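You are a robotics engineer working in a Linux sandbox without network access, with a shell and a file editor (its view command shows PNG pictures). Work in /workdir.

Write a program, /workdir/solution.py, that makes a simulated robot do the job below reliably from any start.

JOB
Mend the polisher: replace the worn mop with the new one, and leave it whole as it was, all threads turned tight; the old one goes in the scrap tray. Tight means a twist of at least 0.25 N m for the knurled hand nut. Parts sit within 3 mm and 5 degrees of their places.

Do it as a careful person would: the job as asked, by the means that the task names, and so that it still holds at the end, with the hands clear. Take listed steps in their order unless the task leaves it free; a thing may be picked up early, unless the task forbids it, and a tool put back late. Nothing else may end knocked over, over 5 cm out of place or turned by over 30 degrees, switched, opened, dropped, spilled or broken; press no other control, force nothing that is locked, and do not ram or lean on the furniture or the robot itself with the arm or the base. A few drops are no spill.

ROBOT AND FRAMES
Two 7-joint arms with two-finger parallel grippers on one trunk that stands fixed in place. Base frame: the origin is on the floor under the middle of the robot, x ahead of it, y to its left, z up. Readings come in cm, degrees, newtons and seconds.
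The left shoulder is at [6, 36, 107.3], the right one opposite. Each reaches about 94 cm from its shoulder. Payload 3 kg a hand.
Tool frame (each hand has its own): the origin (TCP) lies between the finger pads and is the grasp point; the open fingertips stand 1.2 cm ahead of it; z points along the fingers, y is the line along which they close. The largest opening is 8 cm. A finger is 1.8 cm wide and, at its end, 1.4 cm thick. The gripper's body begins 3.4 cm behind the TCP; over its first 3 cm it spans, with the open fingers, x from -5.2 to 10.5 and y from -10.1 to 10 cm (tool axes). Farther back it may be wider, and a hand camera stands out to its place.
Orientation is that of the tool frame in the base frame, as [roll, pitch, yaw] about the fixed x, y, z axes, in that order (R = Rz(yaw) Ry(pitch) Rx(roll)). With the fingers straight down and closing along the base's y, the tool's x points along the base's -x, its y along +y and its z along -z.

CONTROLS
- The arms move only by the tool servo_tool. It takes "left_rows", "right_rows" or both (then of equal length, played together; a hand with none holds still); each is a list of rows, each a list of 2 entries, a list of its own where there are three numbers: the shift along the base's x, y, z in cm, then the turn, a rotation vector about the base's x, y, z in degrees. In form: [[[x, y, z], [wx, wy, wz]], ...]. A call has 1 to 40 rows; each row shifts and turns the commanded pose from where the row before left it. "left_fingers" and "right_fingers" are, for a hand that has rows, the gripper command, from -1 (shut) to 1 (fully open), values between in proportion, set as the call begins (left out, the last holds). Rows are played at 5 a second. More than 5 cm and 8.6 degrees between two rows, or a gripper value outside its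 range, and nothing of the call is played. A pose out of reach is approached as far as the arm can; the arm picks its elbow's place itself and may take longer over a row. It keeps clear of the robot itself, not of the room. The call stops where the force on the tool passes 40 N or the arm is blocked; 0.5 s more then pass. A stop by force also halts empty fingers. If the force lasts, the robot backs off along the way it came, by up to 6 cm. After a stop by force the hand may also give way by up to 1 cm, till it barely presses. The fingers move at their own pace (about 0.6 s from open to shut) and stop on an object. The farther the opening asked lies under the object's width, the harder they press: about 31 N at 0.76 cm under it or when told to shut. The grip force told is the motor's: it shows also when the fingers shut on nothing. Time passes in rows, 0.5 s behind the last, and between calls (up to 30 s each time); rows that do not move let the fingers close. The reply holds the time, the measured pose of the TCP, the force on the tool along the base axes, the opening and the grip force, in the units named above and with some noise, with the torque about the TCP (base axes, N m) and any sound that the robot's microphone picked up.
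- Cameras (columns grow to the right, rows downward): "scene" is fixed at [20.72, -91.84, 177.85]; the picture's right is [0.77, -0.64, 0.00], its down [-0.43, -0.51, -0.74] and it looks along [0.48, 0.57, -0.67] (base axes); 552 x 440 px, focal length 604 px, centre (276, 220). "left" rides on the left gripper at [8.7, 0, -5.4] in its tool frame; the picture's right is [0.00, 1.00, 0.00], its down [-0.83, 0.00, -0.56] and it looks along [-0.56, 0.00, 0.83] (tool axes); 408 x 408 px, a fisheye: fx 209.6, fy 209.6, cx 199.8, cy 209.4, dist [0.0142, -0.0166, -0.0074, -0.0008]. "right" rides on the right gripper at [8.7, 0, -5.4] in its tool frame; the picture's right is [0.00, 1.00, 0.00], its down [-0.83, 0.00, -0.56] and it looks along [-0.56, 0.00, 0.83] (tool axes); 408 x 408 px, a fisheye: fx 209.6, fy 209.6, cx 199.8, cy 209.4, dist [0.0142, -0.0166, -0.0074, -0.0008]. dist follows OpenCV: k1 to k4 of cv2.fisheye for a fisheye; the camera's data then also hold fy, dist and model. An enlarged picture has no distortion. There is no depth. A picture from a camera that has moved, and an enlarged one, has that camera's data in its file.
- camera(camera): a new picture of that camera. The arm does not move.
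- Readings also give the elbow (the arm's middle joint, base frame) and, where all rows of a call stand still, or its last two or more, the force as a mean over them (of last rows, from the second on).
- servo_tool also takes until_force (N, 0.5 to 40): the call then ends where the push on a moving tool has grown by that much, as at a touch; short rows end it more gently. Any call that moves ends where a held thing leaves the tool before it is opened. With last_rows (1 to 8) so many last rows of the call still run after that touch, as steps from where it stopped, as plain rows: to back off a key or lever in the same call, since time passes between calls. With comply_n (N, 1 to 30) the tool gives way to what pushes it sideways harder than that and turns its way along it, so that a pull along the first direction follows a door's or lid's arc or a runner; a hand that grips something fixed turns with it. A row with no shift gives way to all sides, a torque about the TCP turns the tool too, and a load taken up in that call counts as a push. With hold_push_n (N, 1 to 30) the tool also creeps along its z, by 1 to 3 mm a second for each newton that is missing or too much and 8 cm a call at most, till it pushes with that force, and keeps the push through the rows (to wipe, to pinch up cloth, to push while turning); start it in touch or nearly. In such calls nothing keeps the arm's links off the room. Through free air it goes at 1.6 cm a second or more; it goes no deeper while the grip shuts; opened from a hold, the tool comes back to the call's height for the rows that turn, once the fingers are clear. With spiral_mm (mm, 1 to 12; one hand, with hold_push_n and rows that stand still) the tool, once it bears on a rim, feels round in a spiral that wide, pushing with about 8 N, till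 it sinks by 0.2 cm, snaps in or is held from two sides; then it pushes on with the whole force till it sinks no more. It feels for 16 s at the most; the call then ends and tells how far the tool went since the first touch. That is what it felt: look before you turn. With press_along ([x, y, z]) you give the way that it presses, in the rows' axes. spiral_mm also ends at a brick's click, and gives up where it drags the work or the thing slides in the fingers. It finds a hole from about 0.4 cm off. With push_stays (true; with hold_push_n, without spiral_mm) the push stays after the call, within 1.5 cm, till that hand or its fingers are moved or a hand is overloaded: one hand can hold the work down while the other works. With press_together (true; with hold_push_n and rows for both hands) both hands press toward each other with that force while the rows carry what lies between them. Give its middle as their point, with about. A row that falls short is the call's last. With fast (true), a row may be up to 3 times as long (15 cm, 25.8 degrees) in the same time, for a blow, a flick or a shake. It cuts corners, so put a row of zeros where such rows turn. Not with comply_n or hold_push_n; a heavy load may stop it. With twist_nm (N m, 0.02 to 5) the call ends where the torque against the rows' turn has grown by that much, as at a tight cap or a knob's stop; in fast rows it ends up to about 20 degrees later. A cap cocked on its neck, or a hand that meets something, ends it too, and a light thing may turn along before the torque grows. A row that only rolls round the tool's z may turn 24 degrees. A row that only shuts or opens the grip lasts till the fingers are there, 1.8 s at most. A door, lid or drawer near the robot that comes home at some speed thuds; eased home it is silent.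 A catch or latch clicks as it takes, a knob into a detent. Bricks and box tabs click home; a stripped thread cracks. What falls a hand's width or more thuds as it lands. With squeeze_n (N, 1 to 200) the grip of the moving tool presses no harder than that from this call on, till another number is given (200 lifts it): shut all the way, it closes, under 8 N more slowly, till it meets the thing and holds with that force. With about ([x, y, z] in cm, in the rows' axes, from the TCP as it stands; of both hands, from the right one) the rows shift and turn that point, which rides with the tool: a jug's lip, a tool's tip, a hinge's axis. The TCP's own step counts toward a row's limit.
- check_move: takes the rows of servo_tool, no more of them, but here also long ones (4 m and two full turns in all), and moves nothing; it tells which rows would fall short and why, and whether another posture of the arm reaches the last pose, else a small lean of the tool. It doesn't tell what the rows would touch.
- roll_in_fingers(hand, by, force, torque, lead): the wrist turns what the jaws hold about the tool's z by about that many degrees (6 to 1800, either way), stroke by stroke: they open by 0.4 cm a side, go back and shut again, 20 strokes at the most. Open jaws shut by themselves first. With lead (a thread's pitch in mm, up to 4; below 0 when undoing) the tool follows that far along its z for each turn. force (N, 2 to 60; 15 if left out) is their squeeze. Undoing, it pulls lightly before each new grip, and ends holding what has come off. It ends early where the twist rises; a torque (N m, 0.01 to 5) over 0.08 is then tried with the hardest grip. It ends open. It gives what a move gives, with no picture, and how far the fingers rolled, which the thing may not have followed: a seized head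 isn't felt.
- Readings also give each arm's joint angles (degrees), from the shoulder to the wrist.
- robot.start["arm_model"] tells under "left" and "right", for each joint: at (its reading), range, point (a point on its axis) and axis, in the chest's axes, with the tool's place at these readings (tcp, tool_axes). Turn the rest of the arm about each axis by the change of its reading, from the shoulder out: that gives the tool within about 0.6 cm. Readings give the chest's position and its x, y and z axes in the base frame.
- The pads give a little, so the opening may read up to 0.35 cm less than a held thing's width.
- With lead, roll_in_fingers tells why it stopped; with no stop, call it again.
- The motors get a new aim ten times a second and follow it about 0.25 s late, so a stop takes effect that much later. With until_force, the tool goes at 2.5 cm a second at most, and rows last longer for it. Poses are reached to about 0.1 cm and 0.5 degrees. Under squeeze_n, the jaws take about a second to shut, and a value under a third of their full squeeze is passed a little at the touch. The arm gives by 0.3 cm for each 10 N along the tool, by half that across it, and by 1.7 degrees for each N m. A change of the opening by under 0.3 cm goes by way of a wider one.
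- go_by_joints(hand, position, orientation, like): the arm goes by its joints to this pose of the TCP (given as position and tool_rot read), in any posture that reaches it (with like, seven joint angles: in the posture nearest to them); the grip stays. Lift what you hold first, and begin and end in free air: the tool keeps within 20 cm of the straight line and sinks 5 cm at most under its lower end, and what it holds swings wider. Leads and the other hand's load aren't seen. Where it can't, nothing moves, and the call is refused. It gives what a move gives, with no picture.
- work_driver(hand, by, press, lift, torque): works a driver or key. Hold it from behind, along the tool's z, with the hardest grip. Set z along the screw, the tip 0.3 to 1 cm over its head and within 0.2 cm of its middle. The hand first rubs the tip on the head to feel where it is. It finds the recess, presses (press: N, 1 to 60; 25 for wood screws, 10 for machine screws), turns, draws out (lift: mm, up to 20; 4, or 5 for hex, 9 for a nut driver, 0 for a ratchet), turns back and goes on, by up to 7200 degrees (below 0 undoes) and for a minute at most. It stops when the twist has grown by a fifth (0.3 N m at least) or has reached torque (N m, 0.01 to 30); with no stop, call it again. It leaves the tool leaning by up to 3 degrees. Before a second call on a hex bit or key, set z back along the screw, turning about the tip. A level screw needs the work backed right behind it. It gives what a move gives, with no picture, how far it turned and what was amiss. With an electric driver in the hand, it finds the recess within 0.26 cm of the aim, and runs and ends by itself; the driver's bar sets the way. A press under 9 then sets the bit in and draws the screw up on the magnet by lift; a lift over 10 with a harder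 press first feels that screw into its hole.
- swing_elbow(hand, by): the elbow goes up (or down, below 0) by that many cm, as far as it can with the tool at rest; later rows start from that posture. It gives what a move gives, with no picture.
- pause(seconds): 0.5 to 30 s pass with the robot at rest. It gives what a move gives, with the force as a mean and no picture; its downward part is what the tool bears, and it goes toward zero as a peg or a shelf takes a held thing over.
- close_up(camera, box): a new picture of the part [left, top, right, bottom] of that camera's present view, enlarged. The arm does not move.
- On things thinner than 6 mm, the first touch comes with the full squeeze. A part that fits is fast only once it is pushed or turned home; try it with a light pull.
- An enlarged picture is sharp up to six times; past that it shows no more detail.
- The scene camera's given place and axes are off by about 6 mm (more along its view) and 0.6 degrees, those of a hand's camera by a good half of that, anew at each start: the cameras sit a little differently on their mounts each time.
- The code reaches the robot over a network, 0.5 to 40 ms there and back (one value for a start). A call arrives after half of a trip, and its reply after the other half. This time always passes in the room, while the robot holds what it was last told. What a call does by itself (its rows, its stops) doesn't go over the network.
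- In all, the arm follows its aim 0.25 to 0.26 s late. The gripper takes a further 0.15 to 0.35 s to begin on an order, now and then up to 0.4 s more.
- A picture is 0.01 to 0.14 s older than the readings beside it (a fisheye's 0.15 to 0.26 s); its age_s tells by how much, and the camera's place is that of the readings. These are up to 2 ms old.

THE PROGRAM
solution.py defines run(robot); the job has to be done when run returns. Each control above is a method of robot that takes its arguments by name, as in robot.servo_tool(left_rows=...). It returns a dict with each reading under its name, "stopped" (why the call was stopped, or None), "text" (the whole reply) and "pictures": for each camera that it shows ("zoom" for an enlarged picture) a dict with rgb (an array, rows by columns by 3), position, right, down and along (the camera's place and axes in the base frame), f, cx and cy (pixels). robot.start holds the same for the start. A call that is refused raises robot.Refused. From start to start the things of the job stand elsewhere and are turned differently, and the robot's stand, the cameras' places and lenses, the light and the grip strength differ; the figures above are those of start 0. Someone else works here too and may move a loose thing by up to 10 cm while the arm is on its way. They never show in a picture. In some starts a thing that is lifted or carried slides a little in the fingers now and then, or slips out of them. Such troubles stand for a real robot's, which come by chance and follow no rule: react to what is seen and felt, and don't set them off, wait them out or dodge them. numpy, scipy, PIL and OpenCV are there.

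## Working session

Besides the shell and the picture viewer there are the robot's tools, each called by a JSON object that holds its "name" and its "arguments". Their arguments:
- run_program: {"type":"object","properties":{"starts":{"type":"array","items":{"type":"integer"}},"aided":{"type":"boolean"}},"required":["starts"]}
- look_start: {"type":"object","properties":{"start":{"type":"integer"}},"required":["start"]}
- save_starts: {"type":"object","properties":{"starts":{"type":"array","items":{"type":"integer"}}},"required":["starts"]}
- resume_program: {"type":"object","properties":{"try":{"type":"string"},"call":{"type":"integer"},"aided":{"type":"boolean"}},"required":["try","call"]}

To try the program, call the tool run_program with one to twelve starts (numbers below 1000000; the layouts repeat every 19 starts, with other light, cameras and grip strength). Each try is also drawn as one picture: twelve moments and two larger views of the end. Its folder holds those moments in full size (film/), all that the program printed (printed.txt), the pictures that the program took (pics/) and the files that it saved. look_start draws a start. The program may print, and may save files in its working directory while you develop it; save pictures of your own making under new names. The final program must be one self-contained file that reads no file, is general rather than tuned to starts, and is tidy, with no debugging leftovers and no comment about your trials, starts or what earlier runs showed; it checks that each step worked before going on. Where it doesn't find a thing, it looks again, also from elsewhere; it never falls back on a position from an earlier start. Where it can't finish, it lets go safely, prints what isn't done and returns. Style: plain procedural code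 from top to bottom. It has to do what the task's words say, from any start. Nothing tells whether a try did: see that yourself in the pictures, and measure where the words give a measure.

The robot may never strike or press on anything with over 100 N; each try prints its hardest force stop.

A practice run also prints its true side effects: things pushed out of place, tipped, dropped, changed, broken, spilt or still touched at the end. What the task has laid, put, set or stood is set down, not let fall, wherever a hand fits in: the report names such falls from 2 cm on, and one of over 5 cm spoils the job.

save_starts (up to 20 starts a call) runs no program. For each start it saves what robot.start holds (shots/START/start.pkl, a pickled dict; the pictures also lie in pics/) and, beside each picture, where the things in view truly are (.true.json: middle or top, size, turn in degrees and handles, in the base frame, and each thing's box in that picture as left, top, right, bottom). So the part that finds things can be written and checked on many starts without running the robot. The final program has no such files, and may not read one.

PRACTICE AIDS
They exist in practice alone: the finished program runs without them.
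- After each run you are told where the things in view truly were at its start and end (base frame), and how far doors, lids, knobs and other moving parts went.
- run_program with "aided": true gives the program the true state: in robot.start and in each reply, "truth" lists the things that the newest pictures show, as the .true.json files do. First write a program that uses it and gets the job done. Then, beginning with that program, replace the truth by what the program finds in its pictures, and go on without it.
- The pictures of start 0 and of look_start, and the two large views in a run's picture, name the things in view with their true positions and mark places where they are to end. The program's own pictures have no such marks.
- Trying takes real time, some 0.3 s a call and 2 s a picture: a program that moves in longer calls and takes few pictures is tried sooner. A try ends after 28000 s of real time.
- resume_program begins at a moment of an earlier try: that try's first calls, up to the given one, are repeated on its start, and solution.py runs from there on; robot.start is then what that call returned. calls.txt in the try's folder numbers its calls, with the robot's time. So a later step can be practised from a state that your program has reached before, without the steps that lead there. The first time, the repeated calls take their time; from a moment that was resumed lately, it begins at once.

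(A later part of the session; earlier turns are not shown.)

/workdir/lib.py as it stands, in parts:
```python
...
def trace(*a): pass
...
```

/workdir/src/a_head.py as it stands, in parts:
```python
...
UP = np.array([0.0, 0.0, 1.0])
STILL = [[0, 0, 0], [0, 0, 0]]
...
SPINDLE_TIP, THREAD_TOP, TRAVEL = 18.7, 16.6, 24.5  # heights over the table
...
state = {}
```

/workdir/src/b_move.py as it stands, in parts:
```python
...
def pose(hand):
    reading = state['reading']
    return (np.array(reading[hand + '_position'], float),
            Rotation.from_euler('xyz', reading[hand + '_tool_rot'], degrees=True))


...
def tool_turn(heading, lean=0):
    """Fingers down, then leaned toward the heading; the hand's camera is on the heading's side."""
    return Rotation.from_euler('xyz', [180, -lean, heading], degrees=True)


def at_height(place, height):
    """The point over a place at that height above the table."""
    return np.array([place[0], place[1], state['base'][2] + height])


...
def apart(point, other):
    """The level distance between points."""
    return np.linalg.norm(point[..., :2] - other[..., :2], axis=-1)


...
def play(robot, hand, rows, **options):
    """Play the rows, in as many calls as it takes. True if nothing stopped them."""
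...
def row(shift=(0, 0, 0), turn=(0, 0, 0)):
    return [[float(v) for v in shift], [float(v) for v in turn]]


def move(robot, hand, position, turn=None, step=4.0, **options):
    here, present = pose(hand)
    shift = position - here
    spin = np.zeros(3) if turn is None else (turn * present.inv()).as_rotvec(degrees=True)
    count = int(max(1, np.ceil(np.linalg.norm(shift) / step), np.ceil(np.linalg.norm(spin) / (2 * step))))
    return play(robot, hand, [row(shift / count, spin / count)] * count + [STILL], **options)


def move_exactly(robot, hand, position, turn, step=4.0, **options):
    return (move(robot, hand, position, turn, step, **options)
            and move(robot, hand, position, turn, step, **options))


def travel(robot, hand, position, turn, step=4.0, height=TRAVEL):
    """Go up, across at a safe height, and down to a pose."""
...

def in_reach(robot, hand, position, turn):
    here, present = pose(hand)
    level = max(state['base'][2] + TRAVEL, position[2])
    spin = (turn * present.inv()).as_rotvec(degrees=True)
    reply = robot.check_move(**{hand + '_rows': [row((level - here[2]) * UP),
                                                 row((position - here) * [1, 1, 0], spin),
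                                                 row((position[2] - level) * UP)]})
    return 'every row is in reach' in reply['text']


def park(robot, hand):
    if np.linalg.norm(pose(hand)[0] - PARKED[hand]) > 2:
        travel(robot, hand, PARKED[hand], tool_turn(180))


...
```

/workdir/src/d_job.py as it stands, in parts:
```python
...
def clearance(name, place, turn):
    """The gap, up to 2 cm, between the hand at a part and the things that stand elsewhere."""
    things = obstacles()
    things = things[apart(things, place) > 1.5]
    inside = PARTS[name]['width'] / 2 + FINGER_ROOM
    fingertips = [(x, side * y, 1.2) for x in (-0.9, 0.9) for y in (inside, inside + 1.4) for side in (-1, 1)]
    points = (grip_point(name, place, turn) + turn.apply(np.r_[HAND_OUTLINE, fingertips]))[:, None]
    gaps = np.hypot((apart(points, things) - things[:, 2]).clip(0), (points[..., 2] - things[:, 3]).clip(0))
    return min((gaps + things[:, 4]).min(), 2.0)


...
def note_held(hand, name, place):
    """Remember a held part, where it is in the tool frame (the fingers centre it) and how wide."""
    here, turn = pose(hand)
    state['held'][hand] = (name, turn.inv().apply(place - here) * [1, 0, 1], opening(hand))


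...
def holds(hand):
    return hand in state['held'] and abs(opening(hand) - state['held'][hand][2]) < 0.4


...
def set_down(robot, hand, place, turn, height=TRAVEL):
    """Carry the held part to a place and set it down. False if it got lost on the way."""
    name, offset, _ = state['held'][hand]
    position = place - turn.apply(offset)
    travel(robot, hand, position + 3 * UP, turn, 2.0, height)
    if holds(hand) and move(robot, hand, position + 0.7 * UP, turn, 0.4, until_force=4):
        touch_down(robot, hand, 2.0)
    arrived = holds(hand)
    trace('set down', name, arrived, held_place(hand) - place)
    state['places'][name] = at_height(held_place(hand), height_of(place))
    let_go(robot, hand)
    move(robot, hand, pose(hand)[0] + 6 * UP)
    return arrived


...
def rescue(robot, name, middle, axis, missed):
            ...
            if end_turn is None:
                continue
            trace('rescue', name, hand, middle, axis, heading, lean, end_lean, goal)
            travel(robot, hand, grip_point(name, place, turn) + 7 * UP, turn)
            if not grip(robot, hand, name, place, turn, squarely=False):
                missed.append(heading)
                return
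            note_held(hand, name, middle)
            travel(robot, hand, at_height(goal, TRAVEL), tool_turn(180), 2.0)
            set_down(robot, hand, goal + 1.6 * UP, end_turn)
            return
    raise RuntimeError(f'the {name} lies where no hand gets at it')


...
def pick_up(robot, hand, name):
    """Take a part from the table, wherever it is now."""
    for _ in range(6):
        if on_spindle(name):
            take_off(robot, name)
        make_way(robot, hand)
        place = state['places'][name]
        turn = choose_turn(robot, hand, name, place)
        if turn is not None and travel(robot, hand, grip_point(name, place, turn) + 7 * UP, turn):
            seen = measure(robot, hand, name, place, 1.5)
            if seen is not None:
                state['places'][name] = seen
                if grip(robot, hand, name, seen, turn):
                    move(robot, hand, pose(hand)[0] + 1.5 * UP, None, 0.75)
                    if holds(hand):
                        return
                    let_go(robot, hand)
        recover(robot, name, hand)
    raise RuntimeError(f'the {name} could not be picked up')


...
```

```bash
cd /workdir && cat src/z_dev.py; cat dev.sh rv.sh; ls runs | tail -15; ./rv.sh runs/023_start3 | tail -30; tail -c 1500 runs/023_start3/log.txt
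```

```text
# ---- practice logging
import pickle, traceback
np.set_printoptions(precision=2, suppress=True, linewidth=220)
LOG = open('log.txt', 'w', buffering=1)
DROP = {}   # practice harness: chance that a carrying move lets that part fall
def trace(*a):
    print('#', *[round(float(v), 2) if isinstance(v, (float, np.floating)) else v for v in a], file=LOG)
class Spy:
    def __init__(s, robot):
        s.robot, s.start, s.Refused, s.n, s.last, s.hand = robot, robot.start, robot.Refused, 0, {}, 'right'
        s.rng = np.random.default_rng(int(robot.start['pictures']['scene']['rgb'].sum())); s.drops = 0; s.most = 99
    def servo_tool(s, **kw):
        h = 'left' if 'left_rows' in kw else 'right'; rows = kw[h + '_rows']; go = s.__getattr__('servo_tool')
        if holds(h) and len(rows) > 4 and len(kw) == 1 and 1.2 < np.linalg.norm(rows[0][0]) <= 2.01 and s.drops < s.most and s.rng.random() < DROP.get(state['held'][h][0], 0):
            k = s.rng.integers(1, len(rows) - 2); s.drops += 1
            go(**{h + '_rows': rows[:k]})
            trace('TEST DROP', state['held'][h][0])
            go(**{h + '_rows': rows[k:k + 3], h + '_fingers': 1.0})
            return dict(go(**{h + '_rows': [STILL] * 4, h + '_fingers': -1.0}), stopped='the held thing left the tool')
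        return go(**kw)
    def __getattr__(s, m):
        def call(**kw):
            r = getattr(s.robot, m)(**kw); s.n += 1
            if m in ('servo_tool', 'roll_in_fingers', 'pause'):
                h = s.hand = 'left' if 'left_rows' in kw or kw.get('hand') == 'left' else 'right'
                heard = [l for l in r['text'].split('\n') if 'heard' in l]
                o = {k.replace(h + '_', ''): (len(v) if 'rows' in k else v) for k, v in kw.items()}
                print(s.n, h[0], r['t'], r[h + '_position'], r[h + '_tool_rot'], 'F', r.get(h + '_mean force', r[h + '_wrist_force']), 'Tz', r[h + '_ft_torque'][2],
                      'w', r[h + '_grip_width'], r[h + '_gripper_force'], 'q7', r[h + '_joint angles'][6], o, (r['stopped'] or '')[:110], *heard, file=LOG)
            elif m == 'check_move':
                if 'every row is in reach' not in r['text']: print(s.n, 'out of reach', file=LOG)
            else: print(s.n, m, kw.get('camera'), file=LOG)
            p, R = None, None
            if s.hand + '_position' in r: p = np.array(r[s.hand + '_position']); R = Rotation.from_euler('xyz', r[s.hand + '_tool_rot'], degrees=True)
            for t in r.get('truth') or []:
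                c = np.array(t.get('centre', t.get('top')), float)
                if t['name'] == 'scrap tray' and 'centre' in t: continue
                if t['name'] == 'clamp flange' and abs(c[2] - 79.4) < 0.15 and abs(c[0] - 78.5) < 0.3: continue
                old = s.last.get(t['name']); tilt = t.get('tilt') or 0
                rel = None if p is None else R.inv().apply(c - p)
                mine = s.hand in state.get('held', {}) and state['held'][s.hand][0] in t['name']
                held = rel is not None and mine and 1 < r[s.hand + '_grip_width'] < 5.6 and r[s.hand + '_gripper_force'] > 3
                if p is None and (mine or old is not None and np.linalg.norm(c - old[0]) < 0.25): continue
                if old is not None:
                    if held and old[2] is not None:
                        if np.linalg.norm(rel - old[2]) > 0.25: print('   !! in hand', t['name'], 'by', R.apply(rel - old[2]), 'tilt', tilt, file=LOG)
                        else: rel = old[2]
                    elif not held and m != 'roll_in_fingers' and (np.linalg.norm(c - old[0]) > 0.25 or abs(tilt - old[1]) > 3): print('   !! moved', t['name'], old[0], '->', c, 'tilt', tilt, 'yaw', t.get('yaw'), file=LOG)
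                s.last[t['name']] = (c, tilt, rel if held else None)
                if 'nut' in t['name']: state['true nut yaw'] = t['yaw']
            return r
        return call
real_run = run
def run(robot):
    try: real_run(Spy(robot))
    except Exception: traceback.print_exc(); traceback.print_exc(file=LOG)
    pickle.dump({k: v for k, v in state.items() if k not in ('reading', 'camera')}, open('state.pkl', 'wb'))
#!/bin/bash
cd /workdir && cat src/a_head.py src/b_move.py src/c_see.py src/d_job.py src/z_dev.py > solution.py && python -m py_compile solution.py
#!/bin/bash
# recovery events
for d in "$@"; do echo "== $d"; grep -E "$PAT"'!! moved|# (TEST|RECOV|DONE|hull|rescue)|left the|blocked|passed|crack' $d/log.txt | sed -E 's/\{[^}]*\}//; s/\[[^]]*\] F/F/; s/ +/ /g; s/\[ /[/g; s/array//g; s/(moved [a-z ]*)\[[^]]*\] ->/\1/; s/(# hull.*) \[[^]]*\]$/\1/; s/ F .*stopped in row [0-9]+ \([a-z]+ hand\)//; s/ yaw.*//; s/; the com.*//' | awk '/!! moved/{k=$3 $4; if(k==pk){held=$0; next}; if(held)print held; held=$0; pk=k; next} {if(held)print held; held=""; pk=""; print} END{if(held)print held}' | cut -c1-130; done
022_start3
022_start4
022_start5
023_start0
023_start1
023_start16
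023_start2
023_start24
023_start3
023_start4
023_start5
023_start6
023_start7
023_start8
023_start9
== runs/023_start3
# TEST DROP end cap
 !! moved end cap  [68.6 -25.9 75.1] tilt 90
# hull end cap [68.86 -25.96 75.17 -0.03] 1.57 0.02
# rescue end cap right [68.86 -25.96 75.17] [1. -0.03 0. ] 28.53 45 45 [64.68 -27.03 74.05]
 !! moved end cap  [68.8 -26.1 75.1] tilt 90
# TEST DROP end cap
 !! moved end cap  [67.6 -27.2 75.1] tilt 90
# hull end cap [67.99 -27.09 74.66 6.14] 1.57 0.01
ach
460 out of reach
461 out of reach
462 out of reach
463 out of reach
464 out of reach
465 out of reach
466 out of reach
467 out of reach
468 out of reach
469 out of reach
470 out of reach
471 out of reach
472 out of reach
473 out of reach
474 out of reach
475 out of reach
476 out of reach
477 out of reach
478 out of reach
479 out of reach
480 out of reach
481 out of reach
482 out of reach
483 out of reach
484 out of reach
485 out of reach
486 out of reach
487 out of reach
488 out of reach
489 out of reach
490 out of reach
491 out of reach
492 out of reach
493 out of reach
494 out of reach
495 out of reach
496 out of reach
497 out of reach
498 out of reach
499 out of reach
500 out of reach
501 out of reach
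502 out of reach
503 out of reach
504 r 175.4 [63.01, -32.46, 100.25] [-147.8, -16.6, -96.8] F [0.19, 0.15, 0.19] Tz 0.0 w 7.98 0.0 q7 117.8 {'rows': 4, 'fingers': 1.0} 
505 r 176.1 [62.97, -32.53, 101.15] [-147.7, -16.1, -96.9] F [0.9, 0.0, 0.0] Tz 0.02 w 7.98 0.1 q7 117.4 {'rows': 4} 
506 r 176.8 [62.7, -32.64, 101.29] [-147.5, -15.6, -97.4] F [-1.0, 0.5, -0.6] Tz -0.01 w 7.98 0.1 q7 118.1 {'rows': 13} 
507 r 177.5 [62.63, -32.76, 101.29] [-147.5, -15.6, -97.4] F [0.9, 0.1, 0.3] Tz -0.02 w 7.98 0.1 q7 118.1 {'rows': 13} 
508 r 178.2 [62.51, -32.81, 101.36] [-147.4, -15.1, -97.5] F [0.1, 0.3, -0.1] Tz -0.03 w 7.98 0.0 q7 118.1 {'rows': 13} 
509 l 179.5 [44.94, 36.0, 109.95] [180.0, 0.0, 180.0] F [0.0, -0.05, -0.31] Tz -0.01 w 8.02 0.0 q7 2.0 {'rows': 4, 'fingers': 1.0} 
```

```bash
cd /workdir && for d in runs/023_*; do echo $d; grep -h -E '^# (twist|nut)|# twist|# nut' $d/log.txt | awk '{printf "%s | ", $0} END {print ""}' | sed 's/# twist//g' | cut -c1-600; done
```

```text
runs/023_start0

runs/023_start1
# nut [-0.05 -0.1  -0.08] |  12 0.39 | 
runs/023_start16
# nut [0.06 0.13 0.16] |  4 -0.14 |  4 0.05 |  12 0.29 |  12 0.2 |  12 0.45 | 
runs/023_start2

runs/023_start24
# nut [-0.01 -0.13  0.19] |  12 0.25 |  12 0.29 |  12 0.26 |  12 0.19 |  4 0.09 |  4 0.1 |  4 -0.09 |  4 -0.07 |  4 0.13 |  4 0.01 |  4 -0.19 |  4 0.02 |  7 0.12 |  12 0.42 | 
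runs/023_start3

runs/023_start4

runs/023_start5
# nut [ 0.02  0.16 -0.03] |  4 0.15 |  7 0.16 |  4 0.12 |  6 0.13 |  4 0.12 |  4 0.09 |  4 -0.15 |  4 -0.19 |  4 -0.02 |  12 0.2 |  12 0.41 | 
runs/023_start6
# nut [-0.03 -0.12  0.16] |  12 0.2 |  4 0.09 |  5 0.15 |  7 0.11 |  4 -0.18 |  4 0.01 |  4 -0.17 |  4 -0.01 |  4 -0.07 |  5 0.11 |  12 0.3 |  12 0.2 |  12 0.34 | 
runs/023_start7
# nut [ 0.03 -0.13  0.15] |  12 0.2 |  4 0.13 |  4 0.09 |  4 0.06 |  4 -0.02 |  4 0.05 |  4 -0.09 |  4 -0.24 |  4 -0.24 |  12 0.23 |  12 0.29 |  12 0.34 | 
runs/023_start8
# nut [ 0.1  -0.08  0.02] |  4 0.14 |  5 0.16 |  4 0.16 |  4 0.15 |  5 0.15 |  4 -0.02 |  4 -0.03 |  4 -0.08 |  4 0.01 |  4 -0.12 |  5 0.09 |  12 0.28 |  12 0.38 | 
runs/023_start9
# nut [-0.08  0.06 -0.05] |  12 0.27 |  12 0.23 |  12 0.23 |  7 0.16 |  12 0.22 |  6 0.16 |  4 -0.0 |  5 0.06 |  4 0.12 |  4 -0.03 |  4 -0.19 |  4 -0.26 |  6 0.12 |  12 0.44 | 
```

```bash
cd /workdir && grep -v 'out of reach' runs/023_start3/log.txt | tail -62 | cut -c1-210 | sed -E 's/F \[[^]]*\] Tz [-0-9.]+//' ; grep -A3 -B3 -n 'TEST DROP' runs/023_start3/calls.txt | head
```

```text
109 r 134.0 [64.35, -26.91, 100.53] [179.6, -45.2, 0.0]  w 7.98 0.1 q7 68.5 {'rows': 5} 
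110 r 136.1 [63.21, -24.96, 100.32] [-157.3, -34.2, -65.6]  w 7.98 0.0 q7 95.5 {'rows': 24} 
111 r 136.8 [63.12, -24.93, 100.22] [-156.9, -33.9, -66.8]  w 7.98 0.1 q7 96.5 {'rows': 17} 
112 r 137.6 [62.98, -25.02, 100.16] [-156.2, -33.3, -68.6]  w 7.98 0.1 q7 97.8 {'rows': 17} 
113 camera right
114 r 138.3 [62.89, -25.21, 100.05] [-155.3, -32.5, -70.6]  w 7.98 0.0 q7 99.1 {'rows': 17} 
115 r 139.0 [62.83, -25.37, 99.93] [-154.6, -31.8, -72.5]  w 7.98 0.1 q7 100.5 {'rows': 17} 
116 r 139.7 [62.76, -25.63, 99.88] [-154.2, -31.4, -73.7]  w 7.98 0.1 q7 101.5 {'rows': 16} 
117 camera right
118 r 141.4 [62.66, -25.65, 100.56] [-153.4, -31.3, -74.1]  w 7.98 0.1 q7 102.0 {'rows': 2} 
119 r 142.9 [62.66, -25.73, 100.47] [-153.4, -31.4, -74.1]  w 7.98 0.0 q7 102.1 {'rows': 16} 
120 r 143.6 [62.64, -25.68, 100.39] [-153.0, -31.0, -75.3]  w 7.98 0.0 q7 103.0 {'rows': 16} 
121 r 144.3 [62.66, -25.66, 100.29] [-152.4, -30.3, -76.1]  w 7.98 0.0 q7 103.6 {'rows': 16} 
122 camera right
123 r 145.1 [62.69, -25.58, 100.27] [-152.1, -29.9, -77.3]  w 7.98 0.1 q7 104.8 {'rows': 16} 
124 r 145.8 [62.71, -25.61, 100.16] [-151.8, -29.5, -77.9]  w 7.98 0.0 q7 105.5 {'rows': 16} 
125 r 146.5 [62.84, -25.55, 100.06] [-151.5, -29.1, -78.6]  w 7.98 0.1 q7 106.2 {'rows': 16} 
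126 camera right
127 r 147.3 [62.87, -25.63, 100.02] [-150.6, -28.5, -80.2]  w 7.98 0.1 q7 107.8 {'rows': 16} 
128 r 148.0 [62.99, -25.86, 99.85] [-150.3, -28.1, -81.4]  w 7.98 0.1 q7 108.8 {'rows': 16} 
129 r 148.7 [63.12, -26.04, 99.75] [-149.7, -27.2, -82.7]  w 7.98 0.1 q7 109.9 {'rows': 15} 
130 camera right
131 r 149.8 [63.08, -26.14, 100.53] [-148.9, -27.1, -83.0]  w 7.98 0.1 q7 110.3 {'rows': 2} 
132 r 150.5 [63.07, -26.13, 100.52] [-149.0, -27.1, -83.0]  w 7.98 0.1 q7 110.3 {'rows': 15} 
133 r 151.3 [63.21, -27.02, 100.42] [-148.7, -25.9, -85.1]  w 7.98 0.0 q7 111.2 {'rows': 15} 
134 r 152.0 [63.38, -27.6, 100.32] [-148.2, -25.0, -86.8]  w 7.98 0.0 q7 112.3 {'rows': 15} 
135 camera right
136 r 152.8 [63.04, -28.97, 100.18] [-148.0, -23.4, -90.1]  w 7.98 0.0 q7 114.5 {'rows': 15} 
137 r 153.5 [62.95, -29.93, 100.1] [-148.0, -22.3, -92.3]  w 7.98 0.1 q7 115.8 {'rows': 14} 
138 r 154.2 [62.64, -31.26, 100.0] [-147.5, -20.8, -95.4]  w 7.98 0.1 q7 118.0 {'rows': 14} 
139 camera right
140 r 155.9 [62.61, -31.29, 100.52] [-147.5, -20.9, -95.4]  w 7.98 0.1 q7 117.7 {'rows': 2} 
141 r 157.4 [62.62, -31.31, 100.42] [-147.5, -20.9, -95.4]  w 7.98 0.0 q7 117.8 {'rows': 14} 
142 r 158.1 [62.49, -31.4, 100.42] [-147.3, -20.4, -95.5]  w 7.98 0.0 q7 117.9 {'rows': 14} 
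143 r 158.8 [62.46, -31.54, 100.44] [-147.7, -19.8, -95.4]  w 7.98 0.1 q7 117.4 {'rows': 14} 
144 close_up right
145 r 159.6 [62.46, -31.59, 100.45] [-147.7, -19.7, -95.9]  w 7.98 0.0 q7 117.8 {'rows': 14} 
146 r 160.3 [62.52, -31.7, 100.43] [-147.7, -19.7, -95.9]  w 7.98 0.1 q7 117.7 {'rows': 13} 
147 r 161.0 [62.46, -31.83, 100.44] [-147.5, -19.3, -95.9]  w 7.98 0.0 q7 117.7 {'rows': 13} 
148 close_up right
149 r 161.7 [62.6, -31.97, 100.36] [-147.5, -19.2, -95.9]  w 7.98 0.1 q7 117.5 {'rows': 13} 
150 r 162.4 [62.67, -32.1, 100.36] [-147.4, -18.8, -96.5]  w 7.98 0.2 q7 118.0 {'rows': 13} 
151 r 163.2 [62.78, -32.2, 100.35] [-147.9, -18.6, -96.3]  w 7.98 0.0 q7 117.5 {'rows': 13} 
152 close_up right
153 r 163.9 [62.85, -32.25, 100.37] [-147.7, -18.2, -96.4]  w 7.98 0.1 q7 117.5 {'rows': 13} 
154 r 164.6 [62.85, -32.24, 100.38] [-147.7, -18.2, -96.4]  w 7.98 0.1 q7 117.5 {'rows': 13} 
155 r 165.3 [62.95, -32.28, 100.36] [-147.6, -17.7, -96.9]  w 7.98 0.0 q7 118.1 {'rows': 13} 
156 close_up right
157 r 166.1 [62.94, -32.28, 100.36] [-147.6, -17.7, -96.9]  w 7.98 0.1 q7 118.1 {'rows': 13} 
158 r 166.8 [63.03, -32.33, 100.37] [-147.9, -17.0, -96.8]  w 7.98 0.1 q7 117.8 {'rows': 13} 
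159 r 167.5 [63.03, -32.33, 100.38] [-147.9, -17.0, -96.8]  w 7.98 0.0 q7 117.7 {'rows': 13} 
160 close_up right
# hull end cap [ 67.99 -27.09  74.66   6.14] 1.57 0.01 [1.69 1.69 0.19 1.29 1.29 1.64 1.81 1.16 1.16 0.19]
161 r 168.7 [63.04, -32.31, 100.25] [-147.8, -16.6, -96.9]  w 7.98 0.1 q7 117.9 {'rows': 13} 
162 r 169.4 [63.04, -32.34, 100.26] [-147.8, -16.6, -96.9]  w 7.98 0.1 q7 117.9 {'rows': 13} 
163 r 170.1 [63.01, -32.47, 100.26] [-147.8, -16.6, -96.8]  w 7.98 0.2 q7 117.8 {'rows': 13} 
504 r 175.4 [63.01, -32.46, 100.25] [-147.8, -16.6, -96.8]  w 7.98 0.0 q7 117.8 {'rows': 4, 'fingers': 1.0} 
505 r 176.1 [62.97, -32.53, 101.15] [-147.7, -16.1, -96.9]  w 7.98 0.1 q7 117.4 {'rows': 4} 
506 r 176.8 [62.7, -32.64, 101.29] [-147.5, -15.6, -97.4]  w 7.98 0.1 q7 118.1 {'rows': 13} 
507 r 177.5 [62.63, -32.76, 101.29] [-147.5, -15.6, -97.4]  w 7.98 0.1 q7 118.1 {'rows': 13} 
508 r 178.2 [62.51, -32.81, 101.36] [-147.4, -15.1, -97.5]  w 7.98 0.0 q7 118.1 {'rows': 13} 
509 l 179.5 [44.94, 36.0, 109.95] [180.0, 0.0, 180.0]  w 8.02 0.0 q7 2.0 {'rows': 4, 'fingers': 1.0} 
```

```bash
cd /workdir && grep -v 'out of reach' runs/023_start3/log.txt | sed -n '/# rescue/,+22p' | cut -c1-210 | sed -E 's/F \[[^]]*\] Tz [-0-9.]+//' ; ls runs/023_start3; sed -n '108,113p' runs/023_start3/calls.txt | cut -c1-400; cat kin.py | head -50
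```

```text
# rescue end cap right [ 68.86 -25.96  75.17] [ 1.   -0.03  0.  ] 28.53 45 45 [ 64.68 -27.03  74.05]
92 r 104.9 [68.49, -26.17, 98.5] [179.7, -45.1, 28.6]  w 7.94 0.2 q7 78.6 {'rows': 21} 
93 r 106.4 [68.62, -26.1, 82.88] [180.0, -44.9, 28.4]  w 7.94 0.0 q7 39.4 {'rows': 5} 
94 r 107.3 [68.48, -26.15, 82.77] [-180.0, -44.8, 28.4]  w 7.94 0.0 q7 39.1 {'rows': 2} 
95 r 109.0 [68.48, -26.15, 82.77] [-180.0, -44.8, 28.4]  w 4.54 0.1 q7 39.1 {'rows': 4, 'fingers': 0.1299999999999999} 
96 r 111.8 [68.52, -26.22, 77.88] [-179.8, -45.1, 28.6]  w 4.54 0.0 q7 33.4 {'rows': 6, 'until_force': 8} 
97 r 113.7 [68.48, -26.16, 75.75] [-179.7, -45.1, 28.5]  w 4.54 0.1 q7 31.4 {'rows': 7, 'until_force': 6} 
98 r 114.6 [68.55, -26.06, 75.8] [179.7, -45.1, 28.6]  w 4.54 0.1 q7 30.7 {'rows': 2, 'until_force': 6} 
99 r 116.9 [68.55, -26.07, 75.8] [179.7, -45.1, 28.6]  w 2.47 40.1 q7 30.7 {'rows': 7, 'fingers': -1.0} 
   !! moved end cap [ 68.6 -25.9  75.1] -> [ 68.8 -26.1  75.1] tilt 90 yaw -91.0
100 r 118.2 [68.58, -26.09, 83.37] [179.7, -45.0, 28.6]  w 2.47 39.7 q7 39.3 {'rows': 4} 
# TEST DROP end cap
101 r 119.3 [68.52, -26.14, 89.21] [179.7, -45.1, 28.4]  w 8.0 0.1 q7 50.2 {'rows': 3, 'fingers': 1.0} 
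   !! moved end cap [ 68.8 -26.1  82.7] -> [ 68.1 -26.2  75.1] tilt 94 yaw -99.0
102 r 121.2 [68.52, -26.11, 89.18] [179.7, -45.1, 28.5]  w 0.0 30.3 q7 50.0 {'rows': 4, 'fingers': -1.0} 
   !! moved end cap [ 68.1 -26.2  75.1] -> [ 67.6 -27.2  75.1] tilt 90 yaw -98.0
103 r 123.0 [68.43, -26.01, 98.4] [179.7, -45.1, 28.5]  w 0.0 30.5 q7 78.2 {'rows': 6} 
104 r 125.3 [64.41, -27.09, 98.62] [179.8, -44.8, 0.0]  w 0.0 31.1 q7 48.9 {'rows': 9} 
105 r 128.0 [64.44, -27.11, 79.36] [-179.7, -45.0, 0.1]  w 0.0 31.3 q7 62.9 {'rows': 11} 
106 r 128.9 [64.41, -26.97, 79.25] [-179.7, -45.0, -0.4]  w 0.0 30.9 q7 65.6 {'rows': 2} 
# set down end cap False [0.05 0.07 2.97]
107 r 131.2 [64.4, -26.98, 79.25] [179.6, -45.2, 0.0]  w 7.98 0.1 q7 65.2 {'rows': 4, 'fingers': 1.0} 
108 r 132.3 [64.47, -26.93, 85.34] [179.6, -45.2, 0.0]  w 7.98 0.0 q7 65.0 {'rows': 3} 
calls.txt
film
film.png
log.txt
pics
printed.txt
solution.py
state.pkl
108 132.3 s servo_tool
109 134.0 s servo_tool
110 136.1 s servo_tool
111 136.8 s servo_tool
112 137.6 s servo_tool
113 137.6 s camera
from base import *
import pickle
from scipy.optimize import least_squares
st=pickle.load(open('/workdir/shots/0/start.pkl','rb'))
def fk(h,q):
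    m=st['arm_model'][h]; R=np.eye(3); t=np.array(st['chest position'],float); pts=[];axs=[]
    for i in range(7):
        p=np.array(m['point'][i]); a=np.array(m['axis'][i]); a=a/np.linalg.norm(a)
        pts.append(R@p+t); axs.append(R@a)
        Q=cv2.Rodrigues(a*np.radians(q[i]-m['at'][i]))[0]
        t=t+R@(p-Q@p); R=R@Q
    return R@np.array(m['tcp'])+t, R@np.array(m['tool_axes']).T, np.array(pts), np.array(axs)
def ik(h,p,R,q0,w=0.02,qref=None):
    lo,hi=np.array(st['arm_model'][h]['range']).T
    qref=np.array(q0 if qref is None else qref,float)
    def f(q):
        a,B,_,_=fk(h,q)
        return np.r_[(a-p)*5,Rot.from_matrix(B@R.T).as_rotvec(degrees=True)*3,w*(q-qref)]
    s=least_squares(f,np.clip(q0,lo+1,hi-1),bounds=(lo,hi),max_nfev=60)
    return s.x,np.linalg.norm(s.fun[:6])
if __name__=='__main__':
    np.set_printoptions(precision=0,suppress=True,linewidth=150)
    q0=[10,30,0,90,0,60,0]
    for P in [(78.5,-19,83.2),(78.5,-14,83.2),(78.5,-14,96),(78.5,-40,77.2),(91.8,-36,77.2),(68,0,77.2)]:
      print(P)
      for az in [0,20,40,60,75,90,110,130,-30,-60,-90]:
        out=[]
        for s in [[10,30,0,90,-60,50,100],[10,30,0,90,60,50,-100],[10,30,0,90,0,10,-180],[10,30,0,90,-140,30,60]]:
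            q,e=ik('right',np.array(P),toolR(az,65,True),s)
            if e<0.5:
                pts=fk('right',q)[2]; out.append(f'{q} wz {pts[4][2]:.0f} ez {pts[3][2]:.0f}')
        print('  ',az,' | '.join(out))
```

```bash
cd /workdir && python -c "
import pickle
s=pickle.load(open('shots/0/start.pkl','rb'))
for j in s['arm_model']['right']['joints'] if isinstance(s['arm_model']['right'],dict) and 'joints' in s['arm_model']['right'] else [s['arm_model']['right']]: print(j)
print([k for k in s])
"; ls shots | head -30
```

```text
{'at': [4.26, -23.56, 4.21, 132.15, 1.77, 71.36, 7.56], 'range': [[-164.0, 164.0], [-99.0, 99.0], [-164.0, 164.0], [6.0, 174.0], [-164.0, 164.0], [-33.0, 179.0], [-209.0, 119.0]], 'point': [[6.0, -36.0, 0.0], [6.0, -36.0, 0.0], [-6.6, -36.94, 28.97], [0.88, -35.77, 32.25], [39.53, -30.39, 27.79], [39.53, -30.39, 27.79], [48.25, -29.23, 17.09]], 'axis': [[0.0, 0.0, 1.0], [-0.0742, 0.9972, 0.0], [-0.3986, -0.0297, 0.9167], [-0.1412, 0.9895, -0.0294], [0.9393, 0.1245, -0.3197], [-0.1315, 0.9913, 0.0], [-0.0001, -0.0001, -1.0]], 'slides': [False, False, False, False, False, False, False], 'tcp': [48.25, -29.24, 7.09], 'tool_axes': [[-1.0, 0.0001, 0.0001], [0.0001, 1.0, -0.0001], [-0.0001, -0.0001, -1.0]]}
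['stopped', 'text', 't', 'left_position', 'left_tool_rot', 'left_wrist_force', 'left_ft_torque', 'left_grip_width', 'left_gripper_force', 'left_joint angles', 'left_elbow', 'right_position', 'right_tool_rot', 'right_wrist_force', 'right_ft_torque', 'right_grip_width', 'right_gripper_force', 'right_joint angles', 'right_elbow', 'chest position', 'chest axes', 'pictures', 'arm_model']
0
1
10
11
12
13
14
15
16
17
18
2
3
4
5
6
7
8
9
```

```bash
cd /workdir && grep -l -E 'left the' runs/0{1,2}*/log.txt | while read f; do n=$(grep -c 'TEST DROP' $f); grep -n -E 'left the tool|held thing left|thing left' $f | sed -E 's/\{[^}]*\}//; s/F \[[^]]*\] Tz [-0-9.]+//' | cut -c1-170 | sed "s|^|$(dirname $f | cut -c6-) (td $n) |"; done | tail -30; for f in runs/018_*/printed.txt; do echo $f $(tail -1 $f | cut -c1-100); done
```

```text
018_start16 (td 0) 59:43 r 60.0 [64.59, -27.14, 83.74] [179.8, 0.3, 179.7]  w 0.0 26.6 q7 9.7  stopped in row 9 (right hand): the held thing left the tool; the commanded pose is now the mea
018_start16 (td 0) 182:151 r 425.5 [82.38, -49.44, 97.17] [179.7, -50.0, 40.2]  w 0.01 29.1 q7 76.8  stopped in row 2 (right hand): the held thing left the tool; the commanded pose is now t
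018_start24 (td 0) 181:151 r 424.7 [82.3, -50.12, 87.71] [-179.9, -49.9, 20.1]  w 0.01 28.8 q7 70.0  stopped in row 7 (right hand): the held thing left the tool; the commanded pose is now t
018_start24 (td 0) 292:242 r 568.2 [79.26, -35.93, 92.92] [179.7, -59.9, 60.2]  w 0.01 26.6 q7 57.2  stopped in row 9 (right hand): the held thing left the tool; the commanded pose is now t
022_start2 (td 1) 149:126 r 169.3 [63.87, -26.65, 85.13] [179.4, -50.0, -29.8]  w 0.0 30.1 q7 -33.5  stopped in row 9 (right hand): the held thing left the tool; the commanded pose is now 
023_start16 (td 3) 611:530 r 957.8 [64.46, -37.33, 89.8] [180.0, 0.1, 179.8]  w 0.01 29.4 q7 0.2  stopped in row 8 (right hand): the held thing left the tool; the commanded pose is now the 
runs/018_start10/printed.txt
runs/018_start12/printed.txt
runs/018_start13/printed.txt
runs/018_start14/printed.txt
runs/018_start15/printed.txt
runs/018_start16/printed.txt Not finished: the spacer is out of reach
runs/018_start20/printed.txt
runs/018_start24/printed.txt Not finished: the spacer does not go on the spindle
runs/018_start30/printed.txt
runs/018_start36/printed.txt
runs/018_start37/printed.txt
runs/018_start8/printed.txt
```

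```bash
cd /workdir && python - <<'E'
import json,glob
f=sorted(glob.glob('shots/0/pics/*scene*.true.json'))[0]
d=json.load(open(f))
for t in (d if isinstance(d,list) else d.get('things',d)): print({k:v for k,v in t.items() if k!='box'} if isinstance(t,dict) else t)
E
grep -h '!! moved' runs/018_*/log.txt | awk '{print $3,$4}' | sort | uniq -c
```

```text
{'name': 'new mop', 'centre': [78.3, -36.8, 75.6], 'size': [10.0, 10.0, 3.2], 'yaw': 16.0, 'tilt': 0, 'foot_top_z': [74.0, 77.2]}
{'name': 'cotton mop', 'centre': [78.5, -19.0, 86.8], 'size': [10.0, 10.0, 3.2], 'yaw': -90.0, 'tilt': 0, 'foot_top_z': [85.2, 88.4]}
{'name': 'clamp flange', 'centre': [78.5, -19.0, 89.0], 'size': [5.4, 5.4, 1.2], 'yaw': -90.0, 'tilt': 0, 'foot_top_z': [88.4, 89.6]}
{'name': 'knurled hand nut', 'centre': [78.5, -19.0, 90.5], 'size': [4.4, 4.4, 1.8], 'yaw': -90.0, 'tilt': 0, 'foot_top_z': [89.6, 91.4]}
{'name': 'end cap', 'centre': [78.5, -19.0, 92.4], 'size': [2.2, 2.2, 1.9], 'yaw': -90.0, 'tilt': 0, 'foot_top_z': [91.5, 93.4]}
{'name': 'worn mop', 'centre': [78.5, -19.0, 81.6], 'size': [10.0, 10.0, 3.2], 'yaw': -90.0, 'tilt': 0, 'foot_top_z': [80.0, 83.2]}
{'name': 'scrap tray', 'top': [84.5, 23.0, 74.4], 'size': [12.8, 12.8], 'yaw': -90.0}
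   1580 clamp flange
      1 cotton mop
      3 end cap
      2 new mop
      5 spacer [
      2 worn mop
```

View /workdir/start0/pics/000_scene.png

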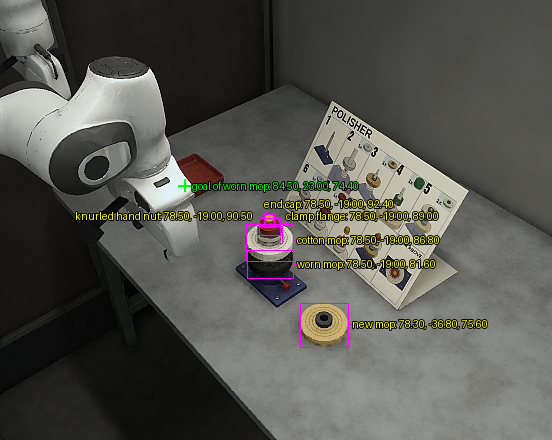

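```bash
cd /workdir && cp -r src src_v2 && python - <<'E'
import re
p='src/b_move.py'; s=open(p).read()
old=s[s.index("def move(robot"):s.index("def move_exactly")]
new='''def rows_to(hand, position, turn, step):
    """Rows from the present pose to another. The heading keeps between 0 and 360, so the wrist never winds up."""
    here, present = pose(hand)
    start, end = ((t.as_euler('xyz', degrees=True) + [0, 90, 0]) % 360 - [0, 90, 0] for t in (present, turn))
    count = int(max(np.linalg.norm(position - here), np.abs(end - start).sum() / 2) // step) + 1
    turns = Rotation.from_euler('xyz', np.linspace(start, end, count + 1), degrees=True)
    return [row((position - here) / count, spin) for spin in (turns[1:] * turns[:-1].inv()).as_rotvec(degrees=True)]


def move(robot, hand, position, turn=None, step=4.0, **options):
    """Go straight to a pose. True if the hand gets there."""
    rows = rows_to(hand, position, pose(hand)[1] if turn is None else turn, step)
    done = play(robot, hand, rows + [STILL], **options)
    trace('fell short', position, pose(hand)[0]) if done and np.linalg.norm(pose(hand)[0] - position) > 1 else None
    return done and np.linalg.norm(pose(hand)[0] - position) < 1.5


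'''
s=s.replace(old,new)
old=s[s.index("def in_reach"):s.index("def park")]
new='''def in_reach(robot, hand, position, turn):
    """Whether the hand can travel to a pose."""
    if abs(turn.as_euler('xyz', degrees=True)[2]) < 8:
        return False
    here = pose(hand)[0]
    level = max(state['base'][2] + TRAVEL, position[2])
    across = rows_to(hand, np.r_[position[:2], here[2]], turn, 15)
    rows = [row((level - here[2]) * UP)] + across + [row((position[2] - level) * UP)]
    return 'every row is in reach' in robot.check_move(**{hand + '_rows': rows})['text']


'''
s=s.replace(old,new)
open(p,'w').write(s)

p='src/d_job.py'; s=open(p).read()
s=s.replace('''    things = things[apart(things, place) > 1.5]
''','''    things = things[apart(things, place) > 1.5]
    things[(apart(things, place) < things[:, 2]) & (things[:, 3] < place[2] + 2), 4] = 0.4  # it lies on these
''')
s=s.replace('''            travel(robot, hand, at_height(goal, TRAVEL), tool_turn(180), 2.0)
            set_down(robot, hand, goal + 1.6 * UP, end_turn)
''','''            set_down(robot, hand, goal + 1.6 * UP, end_turn)
''')
open(p,'w').write(s)
E
grep -n "def rescue" -A48 src/d_job.py | sed -n '14,50p'
```

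```text
236:def rescue(robot, name, middle, axis, missed):
237-    """Carry a part that lies badly to a free place, tipping it toward upright if the hand can.
238-    Missed holds the headings at which a grip has failed."""
239-    part = PARTS[name]
240-    place = middle - (part['height'] / 2 if abs(axis[2]) > 0.5 else part['grip'] + 0.85) * UP
241-    ways = []
242-    for heading, lean, end_lean in rescue_grips(name, axis):
243-        gap = clearance(name, place, tool_turn(heading, lean))
244-        misses = sum(abs(np.sin(np.radians(heading - other))) < 0.4 for other in missed)
245-        if gap >= 0.3:
246-            ways.append((2 * misses - min(gap, 1) - (end_lean != lean), heading, lean, end_lean))
247-    for hand in ('right', 'left') if nearer_hand(middle) == 'right' else ('left', 'right'):
248-        park(robot, 'left')
249-        hover(robot, 'right', state['base'] + [-14, 0, 0])
250-        goal = free_place(robot, name, part['aside'] if hand == 'right' else (-10, 20))[0]
251-        hover(robot, hand, goal)
252-        for _, heading, lean, end_lean in sorted(ways, key=lambda way: way[0]):
253-            turn = tool_turn(heading, lean)
254-            if not can_reach(robot, hand, name, place, turn, 0.2):
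255-                continue
256-            end_turns = [tool_turn(180 + heading - direction(axis) + side, end_lean)
257-                         for side in sorted(range(-150, 181, 30), key=abs)]
258-            end_turn = choose_turn(robot, hand, name, goal, end_turns)
259-            if end_turn is None:
260-                continue
261-            trace('rescue', name, hand, middle, axis, heading, lean, end_lean, goal)
262-            travel(robot, hand, grip_point(name, place, turn) + 7 * UP, turn)
263-            if not grip(robot, hand, name, place, turn, squarely=False):
264-                missed.append(heading)
265-                return
266-            note_held(hand, name, middle)
267-            set_down(robot, hand, goal + 1.6 * UP, end_turn)
268-            return
269-    raise RuntimeError(f'the {name} lies where no hand gets at it')
270-
271-
272-def recover(robot, name, hand='right'):
```

```bash
cd /workdir && python - <<'E'
p='src/b_move.py'; s=open(p).read()
s=s.replace('''    start, end = ((t.as_euler('xyz', degrees=True) + [0, 90, 0]) % 360 - [0, 90, 0] for t in (present, turn))
''','''    start, end = angles_of(present), angles_of(turn)
''')
s=s.replace('''def at_height(place''','''def angles_of(turn):
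    roll, pitch, heading = turn.as_euler('xyz', degrees=True)
    return np.array([roll % 360, pitch, heading % 360])


def at_height(place''')
s=s.replace('''    if abs(turn.as_euler('xyz', degrees=True)[2]) < 8:
        return False
''','''    if not 4 < angles_of(turn)[2] < 356:
        return False
''')
open(p,'w').write(s)
p='src/d_job.py'; s=open(p).read()
s=s.replace('''            note_held(hand, name, middle)
            set_down''','''            note_held(hand, name, middle)
            travel(robot, hand, at_height(goal, TRAVEL), tool_turn(180), 2.0)
            set_down''')
s=s.replace('''    travel(robot, hand, position + 3 * UP, turn, 2.0, height)
    if holds(hand) and move(''','''    if holds(hand):
        travel(robot, hand, position + 3 * UP, turn, 2.0, height)
    if holds(hand) and move(''')
open(p,'w').write(s)
E
cat > final.sh <<'E'
#!/bin/bash
# the tidy program: the sources without their trace lines
cd /workdir && cat src/a_head.py src/b_move.py src/c_see.py src/d_job.py | grep -v -E '^\s*trace\(' > solution.py && python -m py_compile solution.py && ! grep -n trace solution.py
E
chmod +x final.sh; ./dev.sh; grep -n "^DROP\|s.most" solution.py | cut -c1-160
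```

```text
1118:DROP = {}   # practice harness: chance that a carrying move lets that part fall
1124:        s.rng = np.random.default_rng(int(robot.start['pictures']['scene']['rgb'].sum())); s.drops = 0; s.most = 99
1127:        if holds(h) and len(rows) > 4 and len(kw) == 1 and 1.2 < np.linalg.norm(rows[0][0]) <= 2.01 and s.drops < s.most and s.rng.random() < DROP.get(stat
```

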